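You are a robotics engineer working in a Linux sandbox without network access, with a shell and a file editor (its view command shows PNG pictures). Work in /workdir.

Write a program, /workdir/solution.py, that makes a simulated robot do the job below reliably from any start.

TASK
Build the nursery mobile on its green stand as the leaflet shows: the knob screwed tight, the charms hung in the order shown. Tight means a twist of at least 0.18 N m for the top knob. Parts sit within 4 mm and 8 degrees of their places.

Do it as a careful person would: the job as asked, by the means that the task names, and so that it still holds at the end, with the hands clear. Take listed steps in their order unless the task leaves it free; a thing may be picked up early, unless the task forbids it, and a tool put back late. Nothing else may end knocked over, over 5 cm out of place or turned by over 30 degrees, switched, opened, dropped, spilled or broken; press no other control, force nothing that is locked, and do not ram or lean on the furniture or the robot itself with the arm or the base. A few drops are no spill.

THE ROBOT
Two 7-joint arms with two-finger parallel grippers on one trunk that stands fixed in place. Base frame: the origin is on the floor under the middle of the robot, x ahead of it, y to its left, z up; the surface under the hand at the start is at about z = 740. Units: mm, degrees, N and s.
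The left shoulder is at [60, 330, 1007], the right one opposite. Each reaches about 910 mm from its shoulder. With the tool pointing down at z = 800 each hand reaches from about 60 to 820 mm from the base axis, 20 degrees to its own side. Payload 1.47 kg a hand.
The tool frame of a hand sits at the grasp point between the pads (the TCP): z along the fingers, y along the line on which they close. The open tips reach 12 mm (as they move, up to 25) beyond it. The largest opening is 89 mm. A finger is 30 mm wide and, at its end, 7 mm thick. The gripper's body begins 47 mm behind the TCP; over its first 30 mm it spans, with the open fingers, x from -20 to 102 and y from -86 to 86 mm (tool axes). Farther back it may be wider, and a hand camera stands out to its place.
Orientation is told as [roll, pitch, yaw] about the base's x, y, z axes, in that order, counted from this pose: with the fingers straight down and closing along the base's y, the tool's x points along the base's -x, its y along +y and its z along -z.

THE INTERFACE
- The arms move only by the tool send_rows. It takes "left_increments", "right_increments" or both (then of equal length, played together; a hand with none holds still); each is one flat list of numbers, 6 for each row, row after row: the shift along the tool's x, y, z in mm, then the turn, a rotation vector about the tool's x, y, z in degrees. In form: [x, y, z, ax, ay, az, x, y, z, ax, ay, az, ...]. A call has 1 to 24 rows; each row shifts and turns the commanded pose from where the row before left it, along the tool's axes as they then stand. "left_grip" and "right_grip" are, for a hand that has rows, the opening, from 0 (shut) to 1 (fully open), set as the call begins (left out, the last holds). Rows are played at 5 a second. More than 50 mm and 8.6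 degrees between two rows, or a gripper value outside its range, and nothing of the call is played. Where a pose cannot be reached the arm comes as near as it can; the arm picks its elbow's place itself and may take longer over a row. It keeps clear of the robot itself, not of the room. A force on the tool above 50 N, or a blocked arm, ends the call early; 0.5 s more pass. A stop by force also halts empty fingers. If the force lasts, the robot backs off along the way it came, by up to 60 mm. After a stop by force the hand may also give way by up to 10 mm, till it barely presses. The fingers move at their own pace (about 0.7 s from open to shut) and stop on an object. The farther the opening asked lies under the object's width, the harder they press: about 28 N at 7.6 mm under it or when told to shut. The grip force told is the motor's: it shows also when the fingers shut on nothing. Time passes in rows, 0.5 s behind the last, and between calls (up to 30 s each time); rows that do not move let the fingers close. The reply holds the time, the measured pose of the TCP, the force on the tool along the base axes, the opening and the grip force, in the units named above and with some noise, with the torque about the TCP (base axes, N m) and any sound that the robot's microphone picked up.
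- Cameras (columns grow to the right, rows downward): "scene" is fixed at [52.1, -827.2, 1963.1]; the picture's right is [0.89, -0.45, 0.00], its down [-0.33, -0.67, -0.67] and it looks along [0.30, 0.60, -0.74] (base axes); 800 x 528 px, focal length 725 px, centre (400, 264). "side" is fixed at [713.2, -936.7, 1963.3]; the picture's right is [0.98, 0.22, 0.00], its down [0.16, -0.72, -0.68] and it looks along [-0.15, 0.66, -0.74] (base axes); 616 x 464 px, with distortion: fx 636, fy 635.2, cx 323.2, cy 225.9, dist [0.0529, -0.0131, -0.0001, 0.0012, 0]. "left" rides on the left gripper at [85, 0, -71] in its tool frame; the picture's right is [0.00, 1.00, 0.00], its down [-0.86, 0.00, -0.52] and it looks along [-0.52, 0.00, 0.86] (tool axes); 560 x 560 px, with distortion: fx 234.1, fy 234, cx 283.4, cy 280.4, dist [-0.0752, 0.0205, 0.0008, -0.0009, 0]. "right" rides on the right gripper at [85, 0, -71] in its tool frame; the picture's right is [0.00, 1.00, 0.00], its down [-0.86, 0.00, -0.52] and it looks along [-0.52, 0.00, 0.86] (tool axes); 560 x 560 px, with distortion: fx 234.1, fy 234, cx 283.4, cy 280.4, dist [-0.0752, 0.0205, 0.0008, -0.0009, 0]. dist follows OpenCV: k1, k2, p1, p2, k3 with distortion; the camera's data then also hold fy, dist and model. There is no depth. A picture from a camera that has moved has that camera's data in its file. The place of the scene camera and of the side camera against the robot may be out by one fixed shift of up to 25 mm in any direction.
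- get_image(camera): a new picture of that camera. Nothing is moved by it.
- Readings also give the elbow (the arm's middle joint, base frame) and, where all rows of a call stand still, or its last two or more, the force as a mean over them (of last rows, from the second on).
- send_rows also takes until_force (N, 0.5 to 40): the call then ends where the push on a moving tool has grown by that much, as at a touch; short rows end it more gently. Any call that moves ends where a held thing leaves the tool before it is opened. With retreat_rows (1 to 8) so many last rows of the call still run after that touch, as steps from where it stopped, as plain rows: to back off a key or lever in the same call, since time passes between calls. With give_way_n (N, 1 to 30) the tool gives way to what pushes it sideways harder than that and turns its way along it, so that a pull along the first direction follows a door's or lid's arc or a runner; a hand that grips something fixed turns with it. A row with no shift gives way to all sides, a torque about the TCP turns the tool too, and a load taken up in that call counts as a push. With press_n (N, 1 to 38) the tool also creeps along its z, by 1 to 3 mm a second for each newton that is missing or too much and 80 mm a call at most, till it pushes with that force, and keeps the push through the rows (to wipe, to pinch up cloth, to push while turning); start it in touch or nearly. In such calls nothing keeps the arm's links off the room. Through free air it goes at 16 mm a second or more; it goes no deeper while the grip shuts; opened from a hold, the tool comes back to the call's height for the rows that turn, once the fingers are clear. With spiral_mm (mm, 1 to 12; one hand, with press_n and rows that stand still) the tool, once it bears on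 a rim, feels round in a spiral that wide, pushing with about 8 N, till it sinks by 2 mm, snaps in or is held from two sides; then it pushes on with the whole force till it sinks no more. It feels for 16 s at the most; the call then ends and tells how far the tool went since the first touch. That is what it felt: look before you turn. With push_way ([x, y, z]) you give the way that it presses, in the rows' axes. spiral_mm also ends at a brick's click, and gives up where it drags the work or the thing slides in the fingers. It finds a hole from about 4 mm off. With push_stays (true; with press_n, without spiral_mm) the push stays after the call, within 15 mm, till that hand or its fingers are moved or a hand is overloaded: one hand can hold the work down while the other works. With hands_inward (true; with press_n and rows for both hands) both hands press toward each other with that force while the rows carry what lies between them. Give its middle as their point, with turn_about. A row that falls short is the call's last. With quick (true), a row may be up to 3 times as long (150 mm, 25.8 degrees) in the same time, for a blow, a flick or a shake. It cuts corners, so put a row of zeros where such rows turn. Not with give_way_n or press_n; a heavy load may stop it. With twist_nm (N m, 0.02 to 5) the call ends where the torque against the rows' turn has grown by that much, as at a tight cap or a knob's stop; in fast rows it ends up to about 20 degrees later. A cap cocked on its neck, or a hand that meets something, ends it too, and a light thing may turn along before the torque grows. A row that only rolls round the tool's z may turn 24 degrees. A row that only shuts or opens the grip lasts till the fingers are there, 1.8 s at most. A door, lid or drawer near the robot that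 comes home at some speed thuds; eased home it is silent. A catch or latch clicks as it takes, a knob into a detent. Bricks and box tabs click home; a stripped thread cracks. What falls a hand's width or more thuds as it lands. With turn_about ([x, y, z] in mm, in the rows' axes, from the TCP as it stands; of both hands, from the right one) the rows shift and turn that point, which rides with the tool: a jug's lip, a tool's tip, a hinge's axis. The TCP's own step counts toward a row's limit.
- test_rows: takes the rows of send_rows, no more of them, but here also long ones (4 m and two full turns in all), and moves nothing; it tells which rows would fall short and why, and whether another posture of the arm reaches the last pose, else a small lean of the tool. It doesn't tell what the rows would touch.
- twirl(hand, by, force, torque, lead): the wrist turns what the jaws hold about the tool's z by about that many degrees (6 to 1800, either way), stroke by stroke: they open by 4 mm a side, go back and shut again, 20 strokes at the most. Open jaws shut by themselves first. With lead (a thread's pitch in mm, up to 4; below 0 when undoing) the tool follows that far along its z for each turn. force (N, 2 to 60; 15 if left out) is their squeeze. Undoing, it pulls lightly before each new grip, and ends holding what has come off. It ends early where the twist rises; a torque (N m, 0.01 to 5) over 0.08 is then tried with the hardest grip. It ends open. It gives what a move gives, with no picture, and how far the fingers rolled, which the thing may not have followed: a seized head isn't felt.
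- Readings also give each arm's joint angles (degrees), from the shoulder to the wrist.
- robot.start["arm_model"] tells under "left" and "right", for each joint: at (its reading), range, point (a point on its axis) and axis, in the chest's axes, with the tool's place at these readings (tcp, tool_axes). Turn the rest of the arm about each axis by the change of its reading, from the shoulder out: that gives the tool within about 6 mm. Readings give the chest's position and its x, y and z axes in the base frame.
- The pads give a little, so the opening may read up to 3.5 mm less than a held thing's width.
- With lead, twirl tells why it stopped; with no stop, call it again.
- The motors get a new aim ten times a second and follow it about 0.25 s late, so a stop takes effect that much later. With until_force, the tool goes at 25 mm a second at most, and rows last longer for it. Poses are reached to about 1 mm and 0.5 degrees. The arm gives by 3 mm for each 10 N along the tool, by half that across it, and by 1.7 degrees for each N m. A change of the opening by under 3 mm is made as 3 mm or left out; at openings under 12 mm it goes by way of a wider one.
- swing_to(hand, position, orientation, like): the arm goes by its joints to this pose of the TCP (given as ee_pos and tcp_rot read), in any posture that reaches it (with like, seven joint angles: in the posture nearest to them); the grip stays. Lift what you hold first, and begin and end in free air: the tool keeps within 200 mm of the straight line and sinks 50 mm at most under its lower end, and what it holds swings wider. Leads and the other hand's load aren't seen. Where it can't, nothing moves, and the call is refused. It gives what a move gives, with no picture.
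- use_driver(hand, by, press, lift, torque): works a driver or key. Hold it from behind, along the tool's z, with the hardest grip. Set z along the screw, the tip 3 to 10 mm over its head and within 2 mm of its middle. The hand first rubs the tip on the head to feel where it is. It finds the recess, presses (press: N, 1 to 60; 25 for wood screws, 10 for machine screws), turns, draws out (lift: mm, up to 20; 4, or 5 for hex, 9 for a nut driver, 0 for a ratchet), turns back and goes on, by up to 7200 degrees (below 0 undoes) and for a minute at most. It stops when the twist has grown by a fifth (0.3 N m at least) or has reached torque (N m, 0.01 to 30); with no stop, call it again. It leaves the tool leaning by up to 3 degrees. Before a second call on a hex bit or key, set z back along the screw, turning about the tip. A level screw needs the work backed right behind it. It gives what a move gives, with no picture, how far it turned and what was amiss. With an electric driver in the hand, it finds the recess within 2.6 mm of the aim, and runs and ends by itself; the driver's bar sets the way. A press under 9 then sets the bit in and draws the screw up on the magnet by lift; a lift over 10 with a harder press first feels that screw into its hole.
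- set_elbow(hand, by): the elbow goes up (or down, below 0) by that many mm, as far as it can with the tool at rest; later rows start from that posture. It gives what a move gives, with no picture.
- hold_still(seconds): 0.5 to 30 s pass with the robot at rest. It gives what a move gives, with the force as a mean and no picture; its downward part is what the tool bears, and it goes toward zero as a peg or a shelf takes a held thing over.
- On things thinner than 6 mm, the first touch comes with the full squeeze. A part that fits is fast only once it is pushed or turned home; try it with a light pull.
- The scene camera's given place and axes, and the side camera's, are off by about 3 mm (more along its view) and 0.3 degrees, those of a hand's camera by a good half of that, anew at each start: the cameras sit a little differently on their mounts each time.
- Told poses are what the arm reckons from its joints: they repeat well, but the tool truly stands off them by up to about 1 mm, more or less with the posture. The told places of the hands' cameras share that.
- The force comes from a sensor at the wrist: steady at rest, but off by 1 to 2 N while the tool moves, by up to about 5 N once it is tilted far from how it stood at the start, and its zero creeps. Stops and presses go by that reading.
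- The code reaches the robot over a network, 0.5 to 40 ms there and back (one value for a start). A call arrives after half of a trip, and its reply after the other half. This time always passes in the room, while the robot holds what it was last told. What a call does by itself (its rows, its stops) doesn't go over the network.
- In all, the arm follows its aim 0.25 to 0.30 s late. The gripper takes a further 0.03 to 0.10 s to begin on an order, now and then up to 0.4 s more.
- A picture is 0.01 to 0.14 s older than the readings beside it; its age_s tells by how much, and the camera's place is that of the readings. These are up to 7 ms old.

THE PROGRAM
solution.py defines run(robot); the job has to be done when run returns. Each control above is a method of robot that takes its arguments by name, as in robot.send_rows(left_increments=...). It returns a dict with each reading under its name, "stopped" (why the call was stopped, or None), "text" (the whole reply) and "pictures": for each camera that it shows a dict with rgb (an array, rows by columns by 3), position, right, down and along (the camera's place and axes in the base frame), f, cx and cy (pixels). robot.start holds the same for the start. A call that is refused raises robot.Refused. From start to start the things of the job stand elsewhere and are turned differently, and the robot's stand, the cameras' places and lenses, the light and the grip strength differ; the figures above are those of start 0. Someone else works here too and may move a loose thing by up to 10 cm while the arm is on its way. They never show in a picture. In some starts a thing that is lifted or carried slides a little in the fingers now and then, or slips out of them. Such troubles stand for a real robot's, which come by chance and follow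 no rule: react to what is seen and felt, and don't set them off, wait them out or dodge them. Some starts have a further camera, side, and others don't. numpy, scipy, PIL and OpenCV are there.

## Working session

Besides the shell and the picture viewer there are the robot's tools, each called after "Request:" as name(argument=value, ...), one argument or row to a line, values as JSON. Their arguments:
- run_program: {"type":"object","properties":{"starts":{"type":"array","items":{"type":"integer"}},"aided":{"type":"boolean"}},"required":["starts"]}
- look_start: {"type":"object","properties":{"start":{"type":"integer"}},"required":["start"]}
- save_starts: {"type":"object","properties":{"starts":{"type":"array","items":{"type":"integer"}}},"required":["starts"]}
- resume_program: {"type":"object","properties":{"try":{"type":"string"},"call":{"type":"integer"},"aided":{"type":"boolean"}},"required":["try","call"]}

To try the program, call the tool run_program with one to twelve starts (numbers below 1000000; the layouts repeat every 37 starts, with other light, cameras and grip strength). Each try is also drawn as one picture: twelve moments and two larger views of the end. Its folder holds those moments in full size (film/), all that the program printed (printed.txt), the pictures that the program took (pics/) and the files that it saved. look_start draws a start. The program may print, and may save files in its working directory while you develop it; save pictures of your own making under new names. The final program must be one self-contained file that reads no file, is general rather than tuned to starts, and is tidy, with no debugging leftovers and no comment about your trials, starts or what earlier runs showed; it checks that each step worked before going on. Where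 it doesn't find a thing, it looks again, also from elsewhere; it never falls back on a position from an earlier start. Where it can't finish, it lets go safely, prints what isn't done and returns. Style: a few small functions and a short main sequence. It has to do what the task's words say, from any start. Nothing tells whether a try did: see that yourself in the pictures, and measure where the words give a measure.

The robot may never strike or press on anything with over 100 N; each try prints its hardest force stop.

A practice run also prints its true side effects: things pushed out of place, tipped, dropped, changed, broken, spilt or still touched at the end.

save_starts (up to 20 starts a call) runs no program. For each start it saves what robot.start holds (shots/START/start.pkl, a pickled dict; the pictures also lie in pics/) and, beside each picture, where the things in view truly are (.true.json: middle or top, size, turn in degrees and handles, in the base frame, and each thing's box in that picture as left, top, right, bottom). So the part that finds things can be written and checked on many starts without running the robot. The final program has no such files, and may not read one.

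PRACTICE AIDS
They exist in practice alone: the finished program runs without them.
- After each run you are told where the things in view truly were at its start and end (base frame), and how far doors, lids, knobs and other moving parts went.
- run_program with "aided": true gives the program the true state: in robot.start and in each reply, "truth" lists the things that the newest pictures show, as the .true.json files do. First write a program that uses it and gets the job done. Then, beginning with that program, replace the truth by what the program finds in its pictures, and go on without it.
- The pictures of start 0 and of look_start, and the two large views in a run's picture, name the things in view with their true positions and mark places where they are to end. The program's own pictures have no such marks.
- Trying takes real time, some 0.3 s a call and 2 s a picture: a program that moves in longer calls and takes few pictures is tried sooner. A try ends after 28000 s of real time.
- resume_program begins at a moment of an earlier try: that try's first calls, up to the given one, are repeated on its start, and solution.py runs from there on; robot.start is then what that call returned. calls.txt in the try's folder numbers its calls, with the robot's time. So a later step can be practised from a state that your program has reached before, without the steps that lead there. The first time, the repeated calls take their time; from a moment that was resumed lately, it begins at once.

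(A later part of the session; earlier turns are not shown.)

```bash
cd /workdir && cat dev/p5_bench.py
```

```text
# ---------------------------------------------------------------- the bench

Grip = namedtuple('Grip', 'width x floor headings leans')    # floor: the height of the pads' lowest corner
Handle = namedtuple('Handle', 'solid axis headings')         # where a part may be pinched; headings count from its axis
ROUND, SQUARE, ACROSS = range(0, 360, 30), range(0, 360, 90), (0, 180)
FLAT, LOOSE, HANGING = np.array([[8, 8, 0, 0, 0, 8], [4, 4, 1.5, 3, 3, 5], [4, 4, 0.3, 3, 3, 8]])    # doubts about a pose
SURE, LIKELY = 0.62, 0.5                                      # the scores that make a match, anywhere and where expected
KNOB_RESTS = [frame(), frame(pitch=180), *(frame(yaw=yaw, pitch=121) for yaw in ROUND)]
RACKED, HUNG = 865.0, 920.0                                   # the heights of a charm in its rack and on the mobile


def turned(height, yaws):
    return [frame(z=height, yaw=yaw) for yaw in yaws]


class Thing:
    """Something on the table: how it looks, how it is laid out, how it is gripped and where it is.

    Turned by flip, it looks nearly the same.
    """

    def __init__(self, name, shape, colour='', rests=(), grip=None, handles=(), flip=np.eye(4)):
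        self.name, self.shape, self.colour, self.rests = name, shape, colour, rests
        self.grip, self.handles, self.flip = grip, handles, flip
        self.pose = self.last_seen = self.lay = None
        self.handled = self.mounted = False
        self.shut_in, self.misses = 0, []    # how often no hand could get at it, and the tool poses that failed to grip it

    def middle(self):
        return apply(self.pose, self.shape.solids[0].mean(0))

    def hangs_at(self, height):
        return self.name in CHARMS and abs(self.pose[2, 3] - height) < 6 and tilt_of(self.pose) < 12

    def grasps(self):
        """The grasps with which the part can be mounted."""
        width, x, floor, headings, leans = self.grip
        return [Grasp(pads_at(frame(x, 0, floor, heading), width, lean), width, width + 22, True, True)
                for heading, lean in product(headings, leans)]

    def chords(self, pose):
        """The (middle, width, exact) of lines across the handles whose two ends face each other."""
        for (solid, axis, headings), roll in product(self.handles, (0, -30, 30)):
            points = apply(pose, solid)
            for heading in headings:
                middle = frame(*points.mean(0), bearing(pose[:3, axis]) + heading, 0, roll)
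                along, across, _ = apply(inv(middle), points).T
                ends = [along[abs(across - y) < 0.7] for y in (across.min(), across.max())]
                first, last, width = max(map(min, ends)), min(map(max, ends)), round(np.ptp(across))
                if width <= 66 and first - last < width / 7:
                    yield middle @ frame((first + last) / 2, across.min() + width / 2), width, headings is ACROSS and roll == 0

    def pinches(self, pose, others=()):
        """The grasps by which the part can be picked up as it lies at a pose, among other things."""
        own = [(self.shape, pose)]
        for (middle, width, exact), lean in product(self.chords(pose), (0, 20, 40, 55, -15, -28)):
            place = max((pads_at(middle @ frame(lean / 7.5 + slide, 0, -7), width, lean) for slide in (0, 3, -3)),
                        key=lambda place: round(gap(fingers_only(width + 8), place, own)))
            room = min(min(bottom(fingers, place) - TABLE, gap(fingers, place, others))
                       for fingers in (fingers_only(width), fingers_only(width + 15)))
            place = raised(place, max(0, 2.5 - room))
            if room > -4 and gap(gripper(width + 4), place, own) > 0.5:
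                yield Grasp(inv(pose) @ place, width, width + 15, False, exact)


def kit():
    """The stand, the hub, the knob, the arms and the charms."""
    stand = Thing('stand', STAND, 'green wood', turned(TABLE, [0]), Grip(26, 0, 128, ROUND, (0, 15, 30, 45)))
    hub = Thing('hub', HUB, 'white', turned(TABLE, range(0, 90, 10)), Grip(56, 0, 5, SQUARE, (0, 15, 30)),
                [Handle(HUB.solids[0], axis, ACROSS) for axis in range(3)], frame(z=22, roll=180))
    knob = Thing('knob', KNOB, 'white', turned(TABLE, [0]), Grip(28, 0, 9.5, ROUND, (0, 15, 30)),
                 [Handle(KNOB.solids[0], 2, ACROSS)])
    bars = box((-7, 7), (-6, 6), (0, 8)), ARM.solids[0], box((88, 104), (-12, 12), (0, 8))
    arms = [Thing('arm', ARM, 'green', turned(770, range(-60, 61, 6)), Grip(12, 41.5, -6, [0], (0, 10, 20, 30)),
                  [Handle(bar, 0, ACROSS) for bar in bars], frame(z=8, roll=180)) for _ in range(4)]
    charms = [Thing(name, shape, name, (), Grip(16, 0, 4.5, [0], (15, 25, 35, 45)),
                    [Handle(lathe((1.5, -42), (1.5, 0)), 2, ACROSS), Handle(BEAD.solids[0], 2, ACROSS),
                     Handle(np.vstack(shape.solids[2:]), 2, ROUND)], frame(yaw=180))
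              for name, shape in CHARMS.items()]
    return stand, hub, knob, arms, charms


class Bench:
    """The two hands and what is known of the things on the table."""

    def __init__(self, robot):
        self.left, self.right = self.hands = Hand(robot, 'left'), Hand(robot, 'right')
        self.stand, self.hub, self.knob, self.arms, self.charms = kit()
        self.leaflet = Thing('leaflet', LEAFLET, 'white', turned(TABLE, range(-20, 21, 4)))
        self.rack, self.board, self.wall = Thing('rack', RACK), Thing('board', BOARD), Thing('wall', WALL)
        self.parts = [self.hub, *self.arms, self.knob, *self.charms]
        self.things = [self.stand, *self.parts, self.leaflet, self.rack, self.board, self.wall]
        self.area = self.site = None
        self.tight = False

    def around(self, *left_out):
        """The (shape, pose) pairs of all other things whose place is known."""
        return [(t.shape, t.pose) for t in self.things if t.pose is not None and t not in left_out]

    def covers(self, thing):
        """What may hide a thing; the board only lies under things."""
        return self.around(thing, self.board)

    def other(self, hand):
        return self.right if hand is self.left else self.left

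    def holder(self, part):
        return next((hand for hand in self.hands if hand.load is part), None)

    def park(self, hand):
        """Takes a hand out of the other's way; a load stays over the table."""
        rest = tool(540, 420 * hand.sign, 1100) if hand.load else tool(330, 450 * hand.sign, 1100)
        if distance(hand.pose, rest) > 30:
            hand.travel(rest)

    def wake(self):
        """Brings both hands over the table, elbows up, and calibrates their cameras, unless that is done."""
        if all(hand.wood is not None for hand in self.hands):
            return
        for hand in self.hands if self.left.pose[1, 3] < 150 else self.hands[::-1]:
            hand.grip(89)
            hand.swing(tool(510, 330 * hand.sign, 1090, 0, 15))
        for hand in self.hands:
            for y in (330, 250, 400):
                hand.travel(tool(620, y * hand.sign, 1090, 0, 50))
                if hand.calibrate():
                    break

    def survey(self):
        """Pictures of the whole table, each part of it from two sides."""
        views = []
        for hand, ys in ((self.right, [-330]), (self.left, [380, 70])):
            for y, (x, lean) in product(ys, ((620, 50), (510, 15))):
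                hand.travel(tool(x, y, 1090, 0, lean))
                views.append(hand.look())
            self.park(hand)
        return views

    def look_around(self, spot):
        """Nearer pictures of one spot of the table, from as many sides as a hand can get to."""
        hand = min(self.hands, key=lambda h: norm(spot - h.shoulder) + 200 * bool(h.load))
        self.park(self.other(hand))
        views = []
        for side in range(45, 360, 90):
            x, y, _ = apply(frame(*spot, hand.azimuth(frame(*spot)) + side), (130, 0, 0))
            pose = hand.cleared(frame(x, min(y, self.area[3] - 120), 0, hand.azimuth(frame(x, y))) @ tool(-64, 0, 1030, 0, 15))
            if hand.effort(pose) < 1 and gap(gripper(89), pose, self.around()) > 10:
                hand.travel(pose)
                views.append(hand.look())
        return views

    def find(self, views, thing, count=2, cell=2.5, area=None):
        """The matches of a thing, laid out as it should be, that are apart from each other; the best first."""
        covers = self.covers(thing)
        found = []
        for view in views:
            for guess in guesses(view, thing.shape, thing.colour.replace(' wood', ''), thing.rests,
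                                 area or self.area, covers, count, cell):
                score, pose = match([view], thing.shape, thing.colour, guess, [4 * cell, 4 * cell, 0, 0, 0, 10],
                                    covers=covers, spread=1.6 * cell)
                core = apply(pose, thing.shape.core)
                found.append((score * np.any([v.coloured(core, thing.colour, covers) for v in views], 0).mean(), pose))
        return apart(found, thing.shape)

    def place(self, views, thing, least=SURE, **search):
        """Sets a thing's pose if it is seen laid out as it should be, and tells whether it is."""
        found = self.find(views, thing, **search)
        thing.pose = found[0][1] if found and found[0][0] > least else None
        return thing.pose is not None

    def search(self, views, part, area, count, hints=()):
        """The matches of a part that may lie any way at all; the best first."""
        alike = [(t.shape, t.pose) for t in self.things
                 if t.pose is not None and (part.colour in t.colour or t is self.leaflet)]
        poses = tumbled_guesses(colour_field(views, part.colour, alike, area), part.shape, area, count)
        if part is self.knob and poses:
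            spot = apply(poses[0], KNOB.core.mean(0))
            poses += [self.stand.pose @ KNOB_START, *(laid(KNOB, turn, spot) for turn in KNOB_RESTS)]

        def trial(guess):
            score, pose = match(views, part.shape, part.colour, guess, [4, 4, 4, 8, 8, 8], covers=self.covers(part))
            return score * (bottom(part.shape, pose) > TABLE - 5), pose

        found = apart(map(trial, [*poses, *hints]), part.shape)
        return apart(found + [trial(pose @ part.flip) for _, pose in found[:1]], part.shape)

    def locate(self, part, views=()):
        """Finds a part that has fallen or been laid down: roughly in these views, then from near."""
        part.pose, part.handled = None, True
        rough = [pose for score, pose in self.search(views, part, self.area, 20)[:2] if score > 0.3] if views else []
        spots = [apply(pose, part.shape.core.mean(0)) for pose in rough] + [part.last_seen] * (part.last_seen is not None)
        for spot in spots:
            area = max(spot[0] - 250, self.area[0] - 20), spot[0] + 250, spot[1] - 250, spot[1] + 250
            near = self.look_around(spot)
            found = self.search(near, part, area, 30, rough) if len(near) > 1 else []
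            if found and found[0][0] > LIKELY + 0.05:
                return self.bring_to_rest(part, found[0][1])
        raise Trouble(f'the {part.name} is not to be seen')

    def bring_to_rest(self, part, pose):
        """Gives a part the likeliest pose that looks like the one found."""
        pose = squared(pose) if part in self.arms else level(pose) if tilt_of(pose) < 6 else pose
        sunk = TABLE - bottom(part.shape, pose)
        part.pose = raised(pose, sunk) if sunk > -3 else pose
        upturned = part is self.hub and tilt_of(pose) > 90    # its sockets go right through
        if upturned or part.hangs_at(RACKED) and norm(turn_between(pose, self.rack.pose)) > 90:
            part.pose = part.pose @ part.flip
        part.last_seen = part.middle()

    def find_table(self, views):
        """The table's front edge, the wall at its left end, and the leaflet."""
        xs, ys = np.arange(250.0, 900, 5), np.arange(-600.0, 900, 5)
        wood = np.any([v.coloured(box(xs, ys, [TABLE]), 'wood') for v in views], 0).reshape(len(xs), -1)
        front, left = xs[wood.sum(1) > 0.4 * wood.sum(1).max()][0], ys[wood.sum(0) > 20][-1]
        self.area, self.wall.pose = (front, 900, -600, left), frame(0, left, TABLE)
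        if not self.place(views, self.leaflet, 0.3, count=1, cell=5, area=(650, 950, 0, left)):
            raise Trouble('the leaflet is not to be seen')

    def find_mobile(self, views):
        """The stand, and with it whatever is mounted on it."""
        mounted = [(part, part.pose) for part in self.parts if part.mounted]
        for part, _ in mounted:
            part.pose = None
        seen = self.place(views, self.stand, 0.45)
        for part, pose in mounted:
            part.pose = pose
        if not seen:
            raise Trouble('the stand is not to be seen')
        if mounted:
            starts = turned(890, yaw_of(self.hub.pose) + np.arange(-42, 43, 6))
            self.move_mobile(max((match([view], HUB, 'white green', frame(*self.stand.pose[:2, 3]) @ start, [2, 2, 0, 0, 0, 4])
                                  for view in views for start in starts), key=itemgetter(0))[1])
        for arm in self.arms:
            if arm.mounted and not self.knob.mounted:
                arm.mounted = colour_share(views, apply(arm.pose, ARM.core), 'green', self.covers(arm)) > 0.5

    def move_mobile(self, hub):
        """Takes the stand and all that is mounted along with a new pose of the hub."""
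        change = level(hub) @ inv(level(self.hub.pose))
        for part in self.parts:
            if part.mounted:
                part.pose = change @ part.pose
        self.hub.pose, self.stand.pose = hub, at_height(level(hub), TABLE)

    def find_arms(self, views, arms):
        """The arms on their board, which lies under them."""
        found = [pose for score, pose in self.find(views, arms[0], count=6) if score > SURE][:len(arms)]
        for arm, pose in zip(arms, found):
            arm.pose = pose
        if len(found) == 4 or found and self.board.pose is None:
            middle = np.mean(found, 0) @ frame(56.5)
            self.board.pose = frame(*middle[:2, 3], TABLE, yaw_of(middle))

    def find_charms(self, views, charms):
        """The full rack by its row of beads, and the charms in its slots by their colours."""
        row = Thing('row of charms', BEAD_ROW, ' '.join(CHARMS), turned(RACKED, range(-45, 46, 3)))
        if len(charms) == len(SLOTS) and self.place(views, row):
            self.rack.pose = row.pose
        if self.rack.pose is None:
            raise Trouble('the rack is not to be seen')
        for charm in charms:
            share, pose = max(((colour_share(views, apply(slot, BEAD.core), charm.colour, ()), slot)
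                               for slot in (self.rack.pose @ frame(y=y) for y in SLOTS)), key=itemgetter(0))
            charm.pose = pose if share > 0.4 else None

    def forget(self, *things):
        """Forgets where these things and the loose parts are; returns the latter."""
        loose = [part for part in self.parts if not part.mounted and not self.holder(part)]
        for thing in (*things, *loose):
            thing.pose = None
        return loose

    def take_stock(self):
        """Looks over the table and finds everything anew."""
        views = self.survey()
        self.forget(self.stand, self.leaflet)
        self.find_table(views)
        self.find_mobile(views)
        loose = self.forget()
        self.find_charms(views, [charm for charm in self.charms if not charm.handled])
        if arms := [arm for arm in self.arms if not arm.handled]:
            self.find_arms(views, arms)
        for part in (self.knob, self.hub):
            if not part.handled:
                self.place(views, part)
        for part in loose:
            if part.pose is None:
                self.locate(part, views)
        if self.knob in loose:    # on its stud it may have caught the thread, and must not be pulled at
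            self.knob.mounted = distance(self.knob.pose, self.stand.pose @ KNOB_START) < 8 and tilt_of(self.knob.pose) < 10

    def sees(self, views, thing, doubt=FLAT, axes=np.eye(3)):
        """Refines a thing's pose from these views; tells whether it is seen where it should be."""
        shape = BEAD if thing.hangs_at(RACKED) else thing.shape
        if shape in (STAND, KNOB, BEAD) and tilt_of(thing.pose) < 10:
            doubt = doubt * (1, 1, 1, 1, 1, 0)
        steps = np.diag(np.where(doubt > 10, doubt, np.minimum(doubt, 4)))
        changes = [np.zeros(6)] + [sign * step for step in steps if step.any() for sign in (1, -1)]
        score, pose = best_of((match(views, shape, thing.colour, nudged(thing.pose, change, thing.pose[:3, :3]), doubt,
                                     axes, self.covers(thing), spread=5) for change in changes), 0.88)
        if score > LIKELY and thing is self.hub and thing.mounted:
            self.move_mobile(pose)
        elif score > LIKELY:
            thing.pose = pose
        return score > LIKELY

    def spots(self, hand, pose, thing, doubt):
        """Looks for a thing where it should be, from more sides if one look leaves doubt."""
        return (self.sees([hand.look_at(pose, thing.middle(), self.covers(thing))], thing, doubt)
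                or self.sees(self.look_around(thing.middle()), thing, doubt))

    def sight(self, views, thing, *doubts):
        if not self.sees(views, thing, *doubts):
            raise Trouble(f'the {thing.name} is not where it should be')
```

```bash
cd /workdir && cat dev/p6_plan.py
```

```text
# ---------------------------------------------------------------- planning

HOOKS = {'heart': 180, 'moon': 90, 'cloud': 0, 'star': -90}    # clockwise from above, as on the leaflet
MOBILE = Shape([lathe((138, 85), (138, 215))], spacing=10)     # the room that the finished mobile takes
HARD = 4.0                                                     # a plan that costs more is not tried
WAYS = np.vstack([(0, 0, 65), *(np.c_[circle(out, count=12), np.full(12, 60)] for out in (50, 110, 170))])    # from a part
TURNS = Rotation.random(3000, np.random.default_rng(0)).as_matrix()


def cheapest(options, further):
    """The least (cost, option), where the slow further cost is worked out only as needed."""
    least, best = np.inf, None
    for cost, option in sorted(options, key=itemgetter(0)):
        if cost >= min(least - 0.05, 3 * HARD):
            break
        cost += further(option)
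        if cost < least:
            least, best = cost, option
    return least, best


def reach(hand, part, grasp, place):
    """The cost for a hand of holding a part at a place, and over it."""
    lowest = part.grip.floor if part.shape is STAND else part.shape.skin[:, 2].min()
    pose = place @ grasp.pose
    return (max(hand.effort(pose), hand.effort(raised(pose, CLEAR - lowest - place[2, 3])))
            + (lean_of(pose) / 85) ** 2 + excess(lean_of(pose), 50, 62) + (hand.twist(pose) / 400) ** 2)


def nearest_goal(hand, part, grasp, goals):
    """The least (cost, goal) of mounting a part so held."""
    return min(((reach(hand, part, grasp, goal) if grasp.proper else np.inf, goal) for goal in goals), key=itemgetter(0))


def access(bench, hand, part, grasp):
    """The least (cost, way) of bringing a part out from between the other things: along the way, then straight up."""
    others = bench.covers(part) if part in bench.arms and not part.handled else bench.around(part)
    pose, shape = part.pose @ grasp.pose, gripper(grasp.opening)

    def path(way, step):
        return [way * s for s in np.arange(0, 1, step / norm(way))] + [way + (0, 0, z) for z in range(0, 150, 2 * step)]

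    def crowding(way):
        room = min(gap(fingers_only(grasp.opening), frame(*shift) @ pose, [(part.shape, part.pose)]) for shift in path(way, 6)[:7]) * 3
        for x, y, z in path(way, 20):
            room = min(room, gap(shape, frame(x, y, max(z, 10)) @ pose, others)) if room > 0 else room
        if room > 0 and part is not bench.stand and part.pose[2, 3] < RACKED - 10:
            swept = np.vstack([apply(frame(*shift) @ part.pose, part.shape.skin[::3]) for shift in path(way, 5)[7:]])
            room = min(room, *(other.gaps(apply(inv(place), swept)).min() + 5 for other, place in others))
        return excess(-room, -11, -3)

    def detour(way):
        out = frame(*way) @ pose
        return 0.5 + norm(way) / 200 + hand.effort(raised(out, 180)) + excess(bench.area[0] - out[0, 3], -80, 0)

    if gap(shape, raised(pose, 10), others) < 0 or gap(fingers_only(grasp.width), pose, others) < 0.5:
        return np.inf, WAYS[0]
    return cheapest(((detour(way) if way[:2].any() else 0, way) for way in WAYS), crowding)


def meeting(holds):
    """The least (cost, pose) of a part in the air that two hands hold by these (hand, grasp) pairs."""
    middle = np.mean([grasp.pose[:3, 3] for _, grasp in holds], 0)
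    strains = sum((np.arccos(TURNS @ grasp.pose[:3, 2] @ (0.3, -0.74 * hand.sign, -0.6)) / 1.2) ** 4 for hand, grasp in holds)

    def pose(turn):
        return np.vstack([np.c_[turn, (560, 0, 1080) - turn @ middle], (0, 0, 0, 1)])

    def effort(place):
        return sum(hand.effort(place @ grasp.pose) + excess(abs(hand.twist(place @ grasp.pose)), 95, 135)
                   for hand, grasp in holds)

    return cheapest(((strain, pose(turn)) for strain, turn in zip(strains, TURNS) if strain < 1.2), effort)


def passing(bench, giver, part, pinch, goals):
    """The least (cost, grasp) with which the other hand can take a part over and mount it."""
    taker = bench.other(giver)

    def further(grasp):
        room = gap(gripper(pinch.opening), pinch.pose, [(gripper(grasp.opening), grasp.pose @ frame(z=-z)) for z in (0, 40)])
        return excess(-room, -10, -3) + (meeting([(giver, pinch), (taker, grasp)])[0] if room > 1 else HARD)

    options = [(nearest_goal(taker, part, grasp, goals)[0], grasp) for grasp in part.grasps()]
    return cheapest((option for option in options if option[0] < 2), further)


def plan_pick(bench, part, goals):
    """The best (hand, grasp) for a loose part: to mount it, else to hand it over, else to lay it down anew."""
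    def options(grasps):
        for grasp, hand in product(grasps, bench.hands):
            cost, pose = reach(hand, part, grasp, part.pose), part.pose @ grasp.pose
            if cost < HARD and bottom(gripper(grasp.width), pose) > TABLE + 1:
                onward = nearest_goal(hand, part, grasp, goals)[0]
                misses = sum(distance(pose, miss) < 12 and norm(turn_between(pose, miss)) < 15 for miss in part.misses)
                yield cost + min(onward, 2.5) + 2.5 * (not grasp.exact) + 2 * misses, (hand, grasp, cost, onward > 2.5)

    def further(option):
        hand, grasp, cost, indirect = option
        crowding = access(bench, hand, part, grasp)[0]
        if cost + crowding > HARD + 1 or indirect and part is bench.stand:
            return np.inf
        return crowding + (min(passing(bench, hand, part, grasp, goals)[0], 2.5) if indirect and grasp.exact else 0)

    plan = cheapest(options(part.grasps()), further)
    if plan[0] > 2.5:
        plan = min(plan, cheapest(options(part.pinches(part.pose, bench.around(part))), further), key=itemgetter(0))
    if plan[1] is None:
        part.shut_in += 1
        raise Trouble(f'no hand can get at the {part.name}')
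    return plan[1][:2]


def free_spot(bench, hand):
    """Where to lay a hand's load: clear of all else and of the mobile's site, and in reach of the other hand."""
    part, helper = hand.load, bench.other(hand)
    lay = laid(part.shape, part.lay, np.zeros(2))
    pinches = [pinch for pinch in part.pinches(lay) if pinch.exact][:6]
    others = bench.around(part) + [(MOBILE, bench.site), (MOBILE, raised(bench.site, -85))]
    spots = box(np.arange(bench.area[0] + 75, 820, 25), np.arange(-400, 500, 25), [TABLE + 10])
    options = []
    for x, y, _ in spots[np.min([shape.gaps(apply(inv(pose), spots)) for shape, pose in others], 0) > 45]:
        for place in (frame(x, y, 0, yaw) @ lay for yaw in range(0, 360, 45)):
            if (cost := reach(hand, part, hand.grasp, place)) < 2:
                cost += min([2.5, *(reach(helper, part, pinch, place) for pinch in pinches)]) + (wrap(yaw_of(place)) / 250) ** 2
                options.append((cost + excess(bench.area[0] - x, -140, -70), place))
    cost, place = cheapest(options, lambda p: excess(-gap(part.shape, p, others), -45, -15) + excess(
        -min(gap(gripper(89), raised(p @ hand.grasp.pose, z), others) for z in (0, 80, 160)), -20, -3))
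    if cost > 2 * HARD:
        raise Trouble(f'there is no room to lay the {part.name} down')
    return place


def sockets(hub):
    return [level(hub @ frame(yaw=yaw) @ SOCKET) for yaw in SQUARE]


def socket_for(hub, charm):
    return level(hub) @ frame(yaw=HOOKS[charm.name]) @ SOCKET


def hook(arm, charm, out=0.0):
    """Where a charm hangs on an arm, or that far out of its fork; all the charms face one way."""
    return level(arm @ HOOK) @ frame(out, yaw=-HOOKS[charm.name])


def beside(arm, charm):
    """Where a charm comes down past the end of its arm."""
    return hook(arm, charm, 35) if HOOKS[charm.name] % 180 == 0 else hook(arm, charm, 30) @ frame(-32)


def in_the_way(bench, site):
    """The loose parts that lie too near a site, or that no hand could get at with the work standing there."""
    def free(part, work):
        return any(reach(hand, part, grasp, part.pose) < 2
                   and all(gap(gripper(grasp.opening), raised(part.pose @ grasp.pose, z), [(work, site)]) > 5 for z in (10, 70, 130))
                   for hand, grasp in product(bench.hands, part.grasps()))

    return [part for part, work, least in ((bench.hub, STAND, 120), (bench.knob, MOBILE, 175))
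            if part.pose is not None and (norm((part.pose - site)[:2, 3]) < least or not free(part, work))]


def site_cost(bench, site):
    """How hard it is to build the mobile with its stand at this pose."""
    def least(part, goal):
        return min(reach(hand, part, grasp, goal) + (0 if part.pose is None else reach(hand, part, grasp, part.pose))
                   for hand in bench.hands for grasp in part.grasps())

    def room(shape, pose, *things):
        return gap(shape, pose, [(thing.shape, thing.pose) for thing in things if thing.pose is not None])

    inset, hub = site[0, 3] - bench.area[0], site @ HUB_SEAT
    cost = (excess(-inset, -85, -70) + 0.6 * excess(-inset, -175, -70) + excess(-room(MOBILE, site, bench.wall), -70, -30)
            + excess(-room(MOBILE, site, bench.leaflet), -55, -25) + excess(-room(MOBILE, site, bench.rack), -65, -35)
            + min(hand.effort(site @ frame(z=260) @ tool(0, 0, 0)) for hand in bench.hands))
    if distance(site, bench.stand.pose) > 1:
        cost += excess(-room(STAND, site, bench.board), -25, -10)
    if cost < HARD:
        cost += 1.2 * len(in_the_way(bench, site)) + sum(least(bench.arms[0], socket) for socket in sockets(hub)) / 2
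        for charm in bench.charms:
            down = beside(socket_for(hub, charm), charm)
            cost += min(least(charm, down), HARD) + excess(-room(charm.shape, down, bench.rack, bench.leaflet), -35, -20)
    return cost


def choose_site(bench):
    """Where the stand should be, turned as the mobile will face: where it is, if that will do."""
    def site(x, y):
        return frame(x, y, TABLE, bench.left.azimuth(frame(x, y)) + 47)

    here = site(*bench.stand.pose[:2, 3])
    others = [site(x, y) for x in range(int(bench.area[0]) + 85, 780, 20) for y in range(-160, 400, 20)]
    options = [(0, here)] + [(1.5 + distance(here, other) / 250, other) for other in others]
    return cheapest(options, lambda option: site_cost(bench, option))[1]
```

```bash
cd /workdir && cat dev/p7_steps.py
```

```text
# ---------------------------------------------------------------- handling

def check_load(hand):
    """Measures how the part sits in the fingers, in which it may have slid."""
    part, view = hand.load, hand.look(at_load=True)
    guess = view.tool @ hand.held
    axes = frame(yaw=heading_of(view.tool))[:3, :3]
    doubt = [3, 0.4, 1 if part.name in CHARMS else 3, 1, 4, 1]
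    starts = (nudged(guess, np.array([0, 0, -slide, 0, pitch, 0]), axes) for pitch in (0, 7, -7) for slide in (0, 4, 8, 12, 16))
    support, pose = best_of((fit([view], part.shape, start, doubt, axes, spread=6) for start in starts), 0.85)
    if support > 0.5:
        hand.held = inv(view.tool) @ pose


def close_on(hand, part, grasp):
    """Brings the open fingers round a part, or onto what it lies on, and shuts them."""
    goal = part.pose @ grasp.pose
    hand.feel(goal + (hand.pose - goal) * 15 / distance(hand.pose, goal), within=0.6)
    if not hand.move(goal, pace=2.5, until_force=4.5):
        if distance(hand.pose, goal) > 7:
            raise Trouble(f'the {hand.side} hand met something at the {part.name}')
        goal = raised(goal, hand.pose[2, 3] - goal[2, 3] + 1)
    hand.settle(goal, 0.5)
    hand.grip(0)
    if hand.opening < 1 or grasp.exact and abs(hand.opening - grasp.width) > 5:
        raise Trouble(f'the fingers did not close on the {part.name}')
    hand.load, hand.grasp, hand.held = part, grasp._replace(width=hand.opening), inv(hand.pose) @ part.pose
    hand.held[1, 3] = inv(grasp.pose)[1, 3]
    part.lay, part.pose = np.eye(4) if grasp.proper else part.pose, None


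def way_out(bench, part, way):
    """The first poses of a part that is picked up; the stand and a charm on the mobile stay where they are."""
    if part.hangs_at(RACKED):
        depth = 34 + apply(inv(bench.rack.pose), part.pose[:3, 3])[0].clip(0, 8)
        return [raised(part.pose, 8), frame(*bench.rack.pose[:3, 0] * -depth) @ raised(part.pose, 8)]
    return [] if part.shape is STAND or part.hangs_at(HUNG) else [frame(*way) @ part.pose]


def pick(bench, part, hand, grasp):
    """Looks at a loose part, from far and from near, and picks it up; one that catches is left there."""
    bench.park(bench.other(hand))
    hand.grip(grasp.opening)
    if not part.handled and not bench.spots(hand, part.pose @ grasp.pose, part, FLAT):
        raise Trouble(f'the {part.name} is not where it was')
    bench.park(bench.other(hand))
    way, part.handled = access(bench, hand, part, grasp)[1], True
    door, near = frame(*way) @ part.pose @ grasp.pose, frame(*way / norm(way) * (65 if part is bench.stand else 34))
    hand.travel(hand.above(door))
    if way[:2].any():
        hand.feel(door)
    try:
        hand.feel(near @ part.pose @ grasp.pose)
        bench.sight([hand.look()], part)
        hand.settle(near @ part.pose @ grasp.pose, 1.0)
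        poses = way_out(bench, part, way)
        close_on(hand, part, grasp)
        for pose in poses:
            hand.feel(pose @ inv(hand.held), force=5, within=2)
    except Trouble:
        if part.pose is not None:
            part.misses.append(part.pose @ grasp.pose)
        hand.load = None
        hand.grip(grasp.opening)
        if hand.pose[2, 3] < door[2, 3]:
            hand.move(door, pace=10, until_force=6)
        raise


def hand_over(bench, giver, grasp):
    """Holds the load up between the hands, where the other one takes it with this grasp."""
    part, taker = giver.load, bench.other(giver)
    taker.grip(grasp.opening)
    pose = meeting([(giver, giver.grasp), (taker, grasp)])[1]
    before = grasp.pose @ frame(z=-130)
    pose = raised(pose, -min(0, giver.headroom(pose @ inv(giver.held)), taker.headroom(pose @ before)))
    giver.travel(pose @ inv(giver.held))
    taker.travel(pose @ before)
    taker.feel(pose @ grasp.pose @ frame(z=-60))
    giver.settle(pose @ inv(giver.held), 1.0)
    views = [hand.look(at_load=True) for hand in (giver, taker)]
    for view, other in zip(views, (taker, giver)):
        view.near.append((gripper(round(other.opening)), other.pose))
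    doubt = np.array([3, 3, 3, 4, 4, 4])
    doubt[3 + part.handles[0].axis] = 15
    part.pose = giver.pose @ giver.held
    try:
        bench.sight(views, part, doubt, part.pose[:3, :3])
        taker.settle(part.pose @ grasp.pose @ frame(z=-50), 1.0)
        close_on(taker, part, grasp)
    except Trouble:
        taker.load, giver.grasp = None, giver.grasp._replace(exact=False)
        taker.grip(grasp.opening)
        taker.move(taker.pose @ frame(z=-100))
        raise
    finally:
        part.pose = None
    giver.load = None
    giver.grip(giver.grasp.opening)
    giver.move(giver.pose @ frame(z=-100), pace=15)
    bench.park(giver)


def lower(hand, goal, beyond=2.5, force=3.5):
    """Lowers the load to a pose until it bears; returns how far above that pose it stands."""
    hand.move(raised(goal, -beyond) @ inv(hand.held), pace=2, until_force=force)
    return (hand.pose @ hand.held)[2, 3] - goal[2, 3]


def release(hand, mounted=True):
    part, hand.load = hand.load, None
    part.pose, part.mounted = hand.pose @ hand.held, mounted
    part.last_seen = part.middle()
    hand.grip(hand.grasp.opening - 4)
    hand.move(raised(hand.pose, 40), pace=10)


def lay_down(bench, hand):
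    """Lays the load on a free spot of the table; returns it."""
    part, place = hand.load, free_spot(bench, hand)
    hand.travel(hand.above(place @ inv(hand.held)))
    hand.feel(raised(place, 50) @ inv(hand.held))
    lower(hand, place, beyond=6)
    release(hand, mounted=False)
    return part


def take(bench, part, goals):
    """Gets a part into a hand, with nothing in the other one; returns the hand."""
    for hand in bench.hands:
        if hand.load not in (None, part):
            bench.locate(lay_down(bench, hand))
    if not bench.holder(part):
        pick(bench, part, *plan_pick(bench, part, goals))
    return bench.holder(part)


def fetch(bench, part, goals):
    """Gets a part into a hand that can mount it at one of the goals; returns the hand and that goal."""
    for _ in range(4):
        hand = take(bench, part, goals)
        cost, goal = nearest_goal(hand, part, hand.grasp, goals)
        if cost < 3:
            return hand, goal
        cost, grasp = passing(bench, hand, part, hand.grasp, goals)
        if cost < 3 and hand.grasp.exact:
            hand_over(bench, hand, grasp)
        else:
            bench.locate(lay_down(bench, hand))
    raise Trouble(f'no hand can bring the {part.name} to its place')


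def seat(hand, goal, over):
    """Sets the load, from over mm higher, into its seat; it is pushed only once it has found the hole."""
    aside = goal @ frame(0, 30 * (hand.load.shape is ARM), over + 14)    # no other arm lies behind it there
    hand.travel(hand.above(aside @ inv(hand.held)))
    check_load(hand)
    for place in (goal @ frame(*shift) for shift in [(0, 0), *circle(1.5, count=6)]):
        hand.feel(aside @ inv(hand.held))
        check_load(hand)
        hand.feel(raised(place, over + 10) @ inv(hand.held))
        hand.settle(raised(place, over + 3) @ inv(hand.held), 0.3)
        if (height := lower(hand, place)) < max(over - 1.2, 4):
            break
        hand.move(raised(hand.pose, 10), pace=5)
    else:
        raise Trouble(f'the {hand.load.name} does not find its seat')
    if height > 4 and lower(hand, place, force=8) > max(over / 4, 4):
        hand.send(np.zeros((5, 6)), press_n=7, spiral_mm=3, push_way=(-hand.pose[2, :3]).tolist())
        if (hand.pose @ hand.held)[2, 3] - goal[2, 3] > max(over / 3, 4):
            raise Trouble(f'the {hand.load.name} does not go into its seat')


def confirm(bench, hand, part, doubt=LOOSE):
    """Checks that a part has stayed where it was put."""
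    if not bench.spots(hand, hand.pose, part, doubt):
        part.mounted &= part is bench.knob    # a knob whose thread has caught must not be pulled at
        raise Trouble(f'the {part.name} has not stayed in its place')


# ---------------------------------------------------------------- the steps

ATTEMPTS = 10    # how often the table is looked over anew, with no further part mounted, before the job is given up


def set_stand(bench):
    """Step 1: the stand, moved only if the mobile cannot be built where it is."""
    stand, bench.site = bench.stand, choose_site(bench)
    for part in in_the_way(bench, bench.site):
        bench.locate(lay_down(bench, take(bench, part, [part.pose])))
    if distance(bench.site, stand.pose) > 1:
        start = stand.pose
        hand, goal = fetch(bench, stand, [frame(*bench.site[:3, 3], yaw_of(start))])
        passed = [goal + share * (start - goal) for share in np.linspace(0, 1, 12)]
        lift = 12 if min(gap(STAND, pose, bench.around()) for pose in passed) > 10 else 55
        hand.move(raised(hand.pose, lift + 5), pace=8)
        hand.move(raised(goal, lift) @ inv(hand.held), pace=20)
        check_load(hand)
        hand.move(raised(goal, -8) @ inv(hand.held), pace=3, until_force=9)
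        release(hand, mounted=False)
        stand.pose = frame(*stand.pose[:2, 3], TABLE)
        confirm(bench, hand, stand)
    stand.pose = frame(*stand.pose[:3, 3], yaw_of(bench.site))


def fit_hub(bench):
    """Step 2: the hub onto the post."""
    hub, stand = bench.hub, bench.stand
    hand, goal = fetch(bench, hub, [stand.pose @ HUB_SEAT @ frame(yaw=yaw) for yaw in SQUARE])
    views = [hand.look_at(goal @ inv(hand.held), goal[:3, 3])]
    bench.sight(views, stand)
    stand.pose = fit(views, POST, stand.pose, [1.5, 1.5, 0, 0, 0, 0])[1]
    seat(hand, frame(*(stand.pose @ HUB_SEAT)[:3, 3], yaw_of(goal)), 39)
    release(hand)
    hub.pose = stand.pose @ HUB_SEAT
    confirm(bench, hand, hub)


def arm_in(bench, socket):
    return next((arm for arm in bench.arms if arm.mounted and distance(arm.pose @ HOOK, socket @ HOOK) < 60), None)


def fit_arm(bench):
    """Step 3: the loose arm nearest to the post into the free socket farthest from the board."""
    hub = bench.hub
    arm = min((a for a in bench.arms if not a.mounted),
              key=lambda a: 0 if a.pose is None else distance(a.pose @ frame(41.5), hub.pose))
    free = [k for k, socket in enumerate(sockets(hub.pose)) if arm_in(bench, socket) is None]
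    k = max(free, key=lambda k: distance(sockets(hub.pose)[k], bench.board.pose))
    hand, goal = fetch(bench, arm, [sockets(hub.pose)[k]])
    bench.sight([hand.look_at(goal @ inv(hand.held), hub.middle())], hub, LOOSE)
    seat(hand, sockets(hub.pose)[k], 18)
    release(hand)
    confirm(bench, hand, arm)


def start_knob(bench):
    """Step 4: the knob onto the stud, turned until its thread holds."""
    knob, stand = bench.knob, bench.stand
    hand, goal = fetch(bench, knob, [stand.pose @ KNOB_START @ frame(yaw=yaw) for yaw in ROUND])
    bench.sight([hand.look_at(goal @ inv(hand.held), bench.hub.middle())], bench.hub, LOOSE)
    seat(hand, frame(*bench.hub.pose[:2, 3], goal[2, 3], yaw_of(goal) + 70 - hand.twist(goal @ inv(hand.held))), 3)
    start = hand.pose @ hand.held
    hand.move(*(start @ frame(z=-0.5 - turn / 240, yaw=-turn) @ inv(hand.held) for turn in range(7, 141, 7)))
    if hand.move(raised(hand.pose, 12), pace=0.7, until_force=3.5):
        raise Trouble('the thread of the knob has not caught')
    release(hand)
    confirm(bench, hand, knob)


def tighten_knob(bench):
    """Step 4, continued: the knob screwed down until the wrist feels the torque."""
    knob = bench.knob

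    def upright(hand):
        return pads_at(frame(*knob.pose[:3, 3], hand.azimuth(knob.pose)) @ frame(z=knob.grip.floor), knob.grip.width, 0)

    hand = min(bench.hands, key=lambda h: h.effort(h.above(upright(h))))
    bench.park(bench.other(hand))
    hand.grip(knob.grip.width + 22)
    hand.travel(hand.above(upright(hand)))
    bench.sight([hand.look()], knob, LOOSE)
    hand.feel(upright(hand), within=0.4)
    for _ in range(6):
        hand.call(hand.robot.twirl, hand=hand.side, by=720, torque=0.26, lead=1.5)
        if hand.stopped:
            break
    tight = 'torque asked' in (hand.stopped or '')
    hand.grip(knob.grip.width + 22)
    hand.move(raised(hand.pose, 40), pace=10)
    knob.pose = bench.stand.pose @ KNOB_SEAT
    confirm(bench, hand, knob)
    if not tight:
        raise Trouble('the knob is not tight')
    bench.tight = True


def arm_for(bench, charm):
    return arm_in(bench, socket_for(bench.hub.pose, charm))


def measure_arms(bench, views, charms):
    """Measures the hub, clamped level by the knob, and from it the arms of these charms."""
    bench.hub.pose = at_height(level(bench.hub.pose), 890)
    bench.sight(views, bench.hub)
    for charm in charms:
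        arm = arm_for(bench, charm)
        arm.pose = socket_for(bench.hub.pose, charm)
        bench.sight(views, arm, np.array([0.3, 0.3, 0, 0, 0, 3]))


def hangs_true(bench, charm, angle):
    """Whether a charm, as last seen, is at its place and turned from it by less than the angle."""
    place = hook(arm_for(bench, charm).pose, charm)
    return distance(charm.pose, place) < 3 and norm(turn_between(charm.pose, place)) < angle


def thread_in(bench, hand, charm):
    """Brings a charm down past the end of its arm and slides its stem into the fork."""
    arm = arm_for(bench, charm)
    measure_arms(bench, [hand.look_at(hook(arm.pose, charm, 35) @ inv(hand.held), apply(arm.pose, (50, 0, 8)))], [charm])
    hand.travel(hand.above(beside(arm.pose, charm) @ inv(hand.held)))
    hand.feel(raised(beside(arm.pose, charm), 17) @ inv(hand.held))
    check_load(hand)
    hand.feel(raised(hook(arm.pose, charm, 28), 17) @ inv(hand.held), within=0.5)
    try:
        hand.feel(raised(hook(arm.pose, charm), 17) @ inv(hand.held), force=3.5, within=0.6)
    except Trouble:
        hand.move(*(raised(place, 17) @ inv(hand.held) for place in (hook(arm.pose, charm, 30), beside(arm.pose, charm))), pace=5)
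        raise


def hang_charm(bench, charm):
    """Step 5: a charm into the fork of its arm; one that already hangs there is only set straight."""
    arm = arm_for(bench, charm)
    goal = hook(arm.pose, charm)
    if charm.pose is not None and charm.name in ('heart', 'star'):    # their two faces are alike
        charm.pose = min(charm.pose, charm.pose @ charm.flip, key=lambda pose: norm(turn_between(pose, goal)))
    if charm.pose is not None and charm.hangs_at(HUNG) and distance(charm.pose, goal) < 22:
        hand, _ = fetch(bench, charm, [goal])
        hand.feel(raised(hand.pose, 6))
        hand.feel(raised(goal, 6) @ inv(hand.held), force=3.5, within=0.6)
    else:
        hand, _ = fetch(bench, charm, [beside(arm.pose, charm)])
        thread_in(bench, hand, charm)
    lower(hand, hook(arm.pose, charm), beyond=4)
    release(hand)
    charm.pose = hook(arm.pose, charm)
    confirm(bench, hand, charm, HANGING)


def hang_charms(bench):
    """Step 5 for the charms that are left: first one in hand, last those that were out of reach."""
    for charm in sorted(bench.charms, key=lambda c: (not bench.holder(c), c.shut_in)):
        for _ in range(3):
            if not charm.mounted:
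                hang_charm(bench, charm)
                charm.mounted = hangs_true(bench, charm, 4.5)
        charm.mounted = True


def inspect(bench):
    """Looks at the mobile from all sides and tells if it is right; a charm out of its place counts as not hung."""
    views = bench.look_around(bench.hub.middle())
    measure_arms(bench, views, bench.charms)
    for charm in bench.charms:
        charm.pose, charm.mounted = at_height(charm.pose, HUNG), False
        bench.sight(views, charm, HANGING)
        charm.mounted = hangs_true(bench, charm, 6)
    return all(charm.mounted for charm in bench.charms)


def build(bench):
    """The leaflet's steps that are still to do, in their order."""
    if not bench.hub.mounted:
        set_stand(bench)
        fit_hub(bench)
    while not all(arm.mounted for arm in bench.arms):
        fit_arm(bench)
    if not bench.knob.mounted:
        start_knob(bench)
    if not bench.tight:
        tighten_knob(bench)
    for _ in range(2):
        hang_charms(bench)
        if inspect(bench):
            return
    raise Trouble('a charm is out of its place')


def back_off(bench):
    """Takes both hands gently out of the work; a load that is caught there is let go."""
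    for hand in bench.hands:
        for _ in range(3):
            with suppress(Trouble):
                if hand.headroom(hand.pose) < -3:
                    if not hand.load:
                        hand.grip(hand.opening + 12)
                    if not hand.move(hand.above(hand.pose), pace=10, until_force=6 + 10 * (hand.load is bench.stand)):
                        hand.load = None
                        continue
                bench.park(hand)
                break


def finish(bench):
    """Lays down what is still held, parks the hands and tells what is not done."""
    for hand in bench.hands:
        with suppress(Trouble):
            if hand.load:
                lay_down(bench, hand)
    back_off(bench)
    for part in bench.parts:
        if not part.mounted:
            print(f'not done: the {part.name} is not in its place')
    if not bench.tight:
        print('not done: the knob is not tight')


def run(robot):
    bench, failures = Bench(robot), Counter()
    while ATTEMPTS not in failures.values():
        try:
            bench.wake()
            bench.take_stock()
            build(bench)
            break
        except Trouble as trouble:
            print(trouble)
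            failures[sum(part.mounted for part in bench.parts)] += 1
            back_off(bench)
    finish(bench)
```

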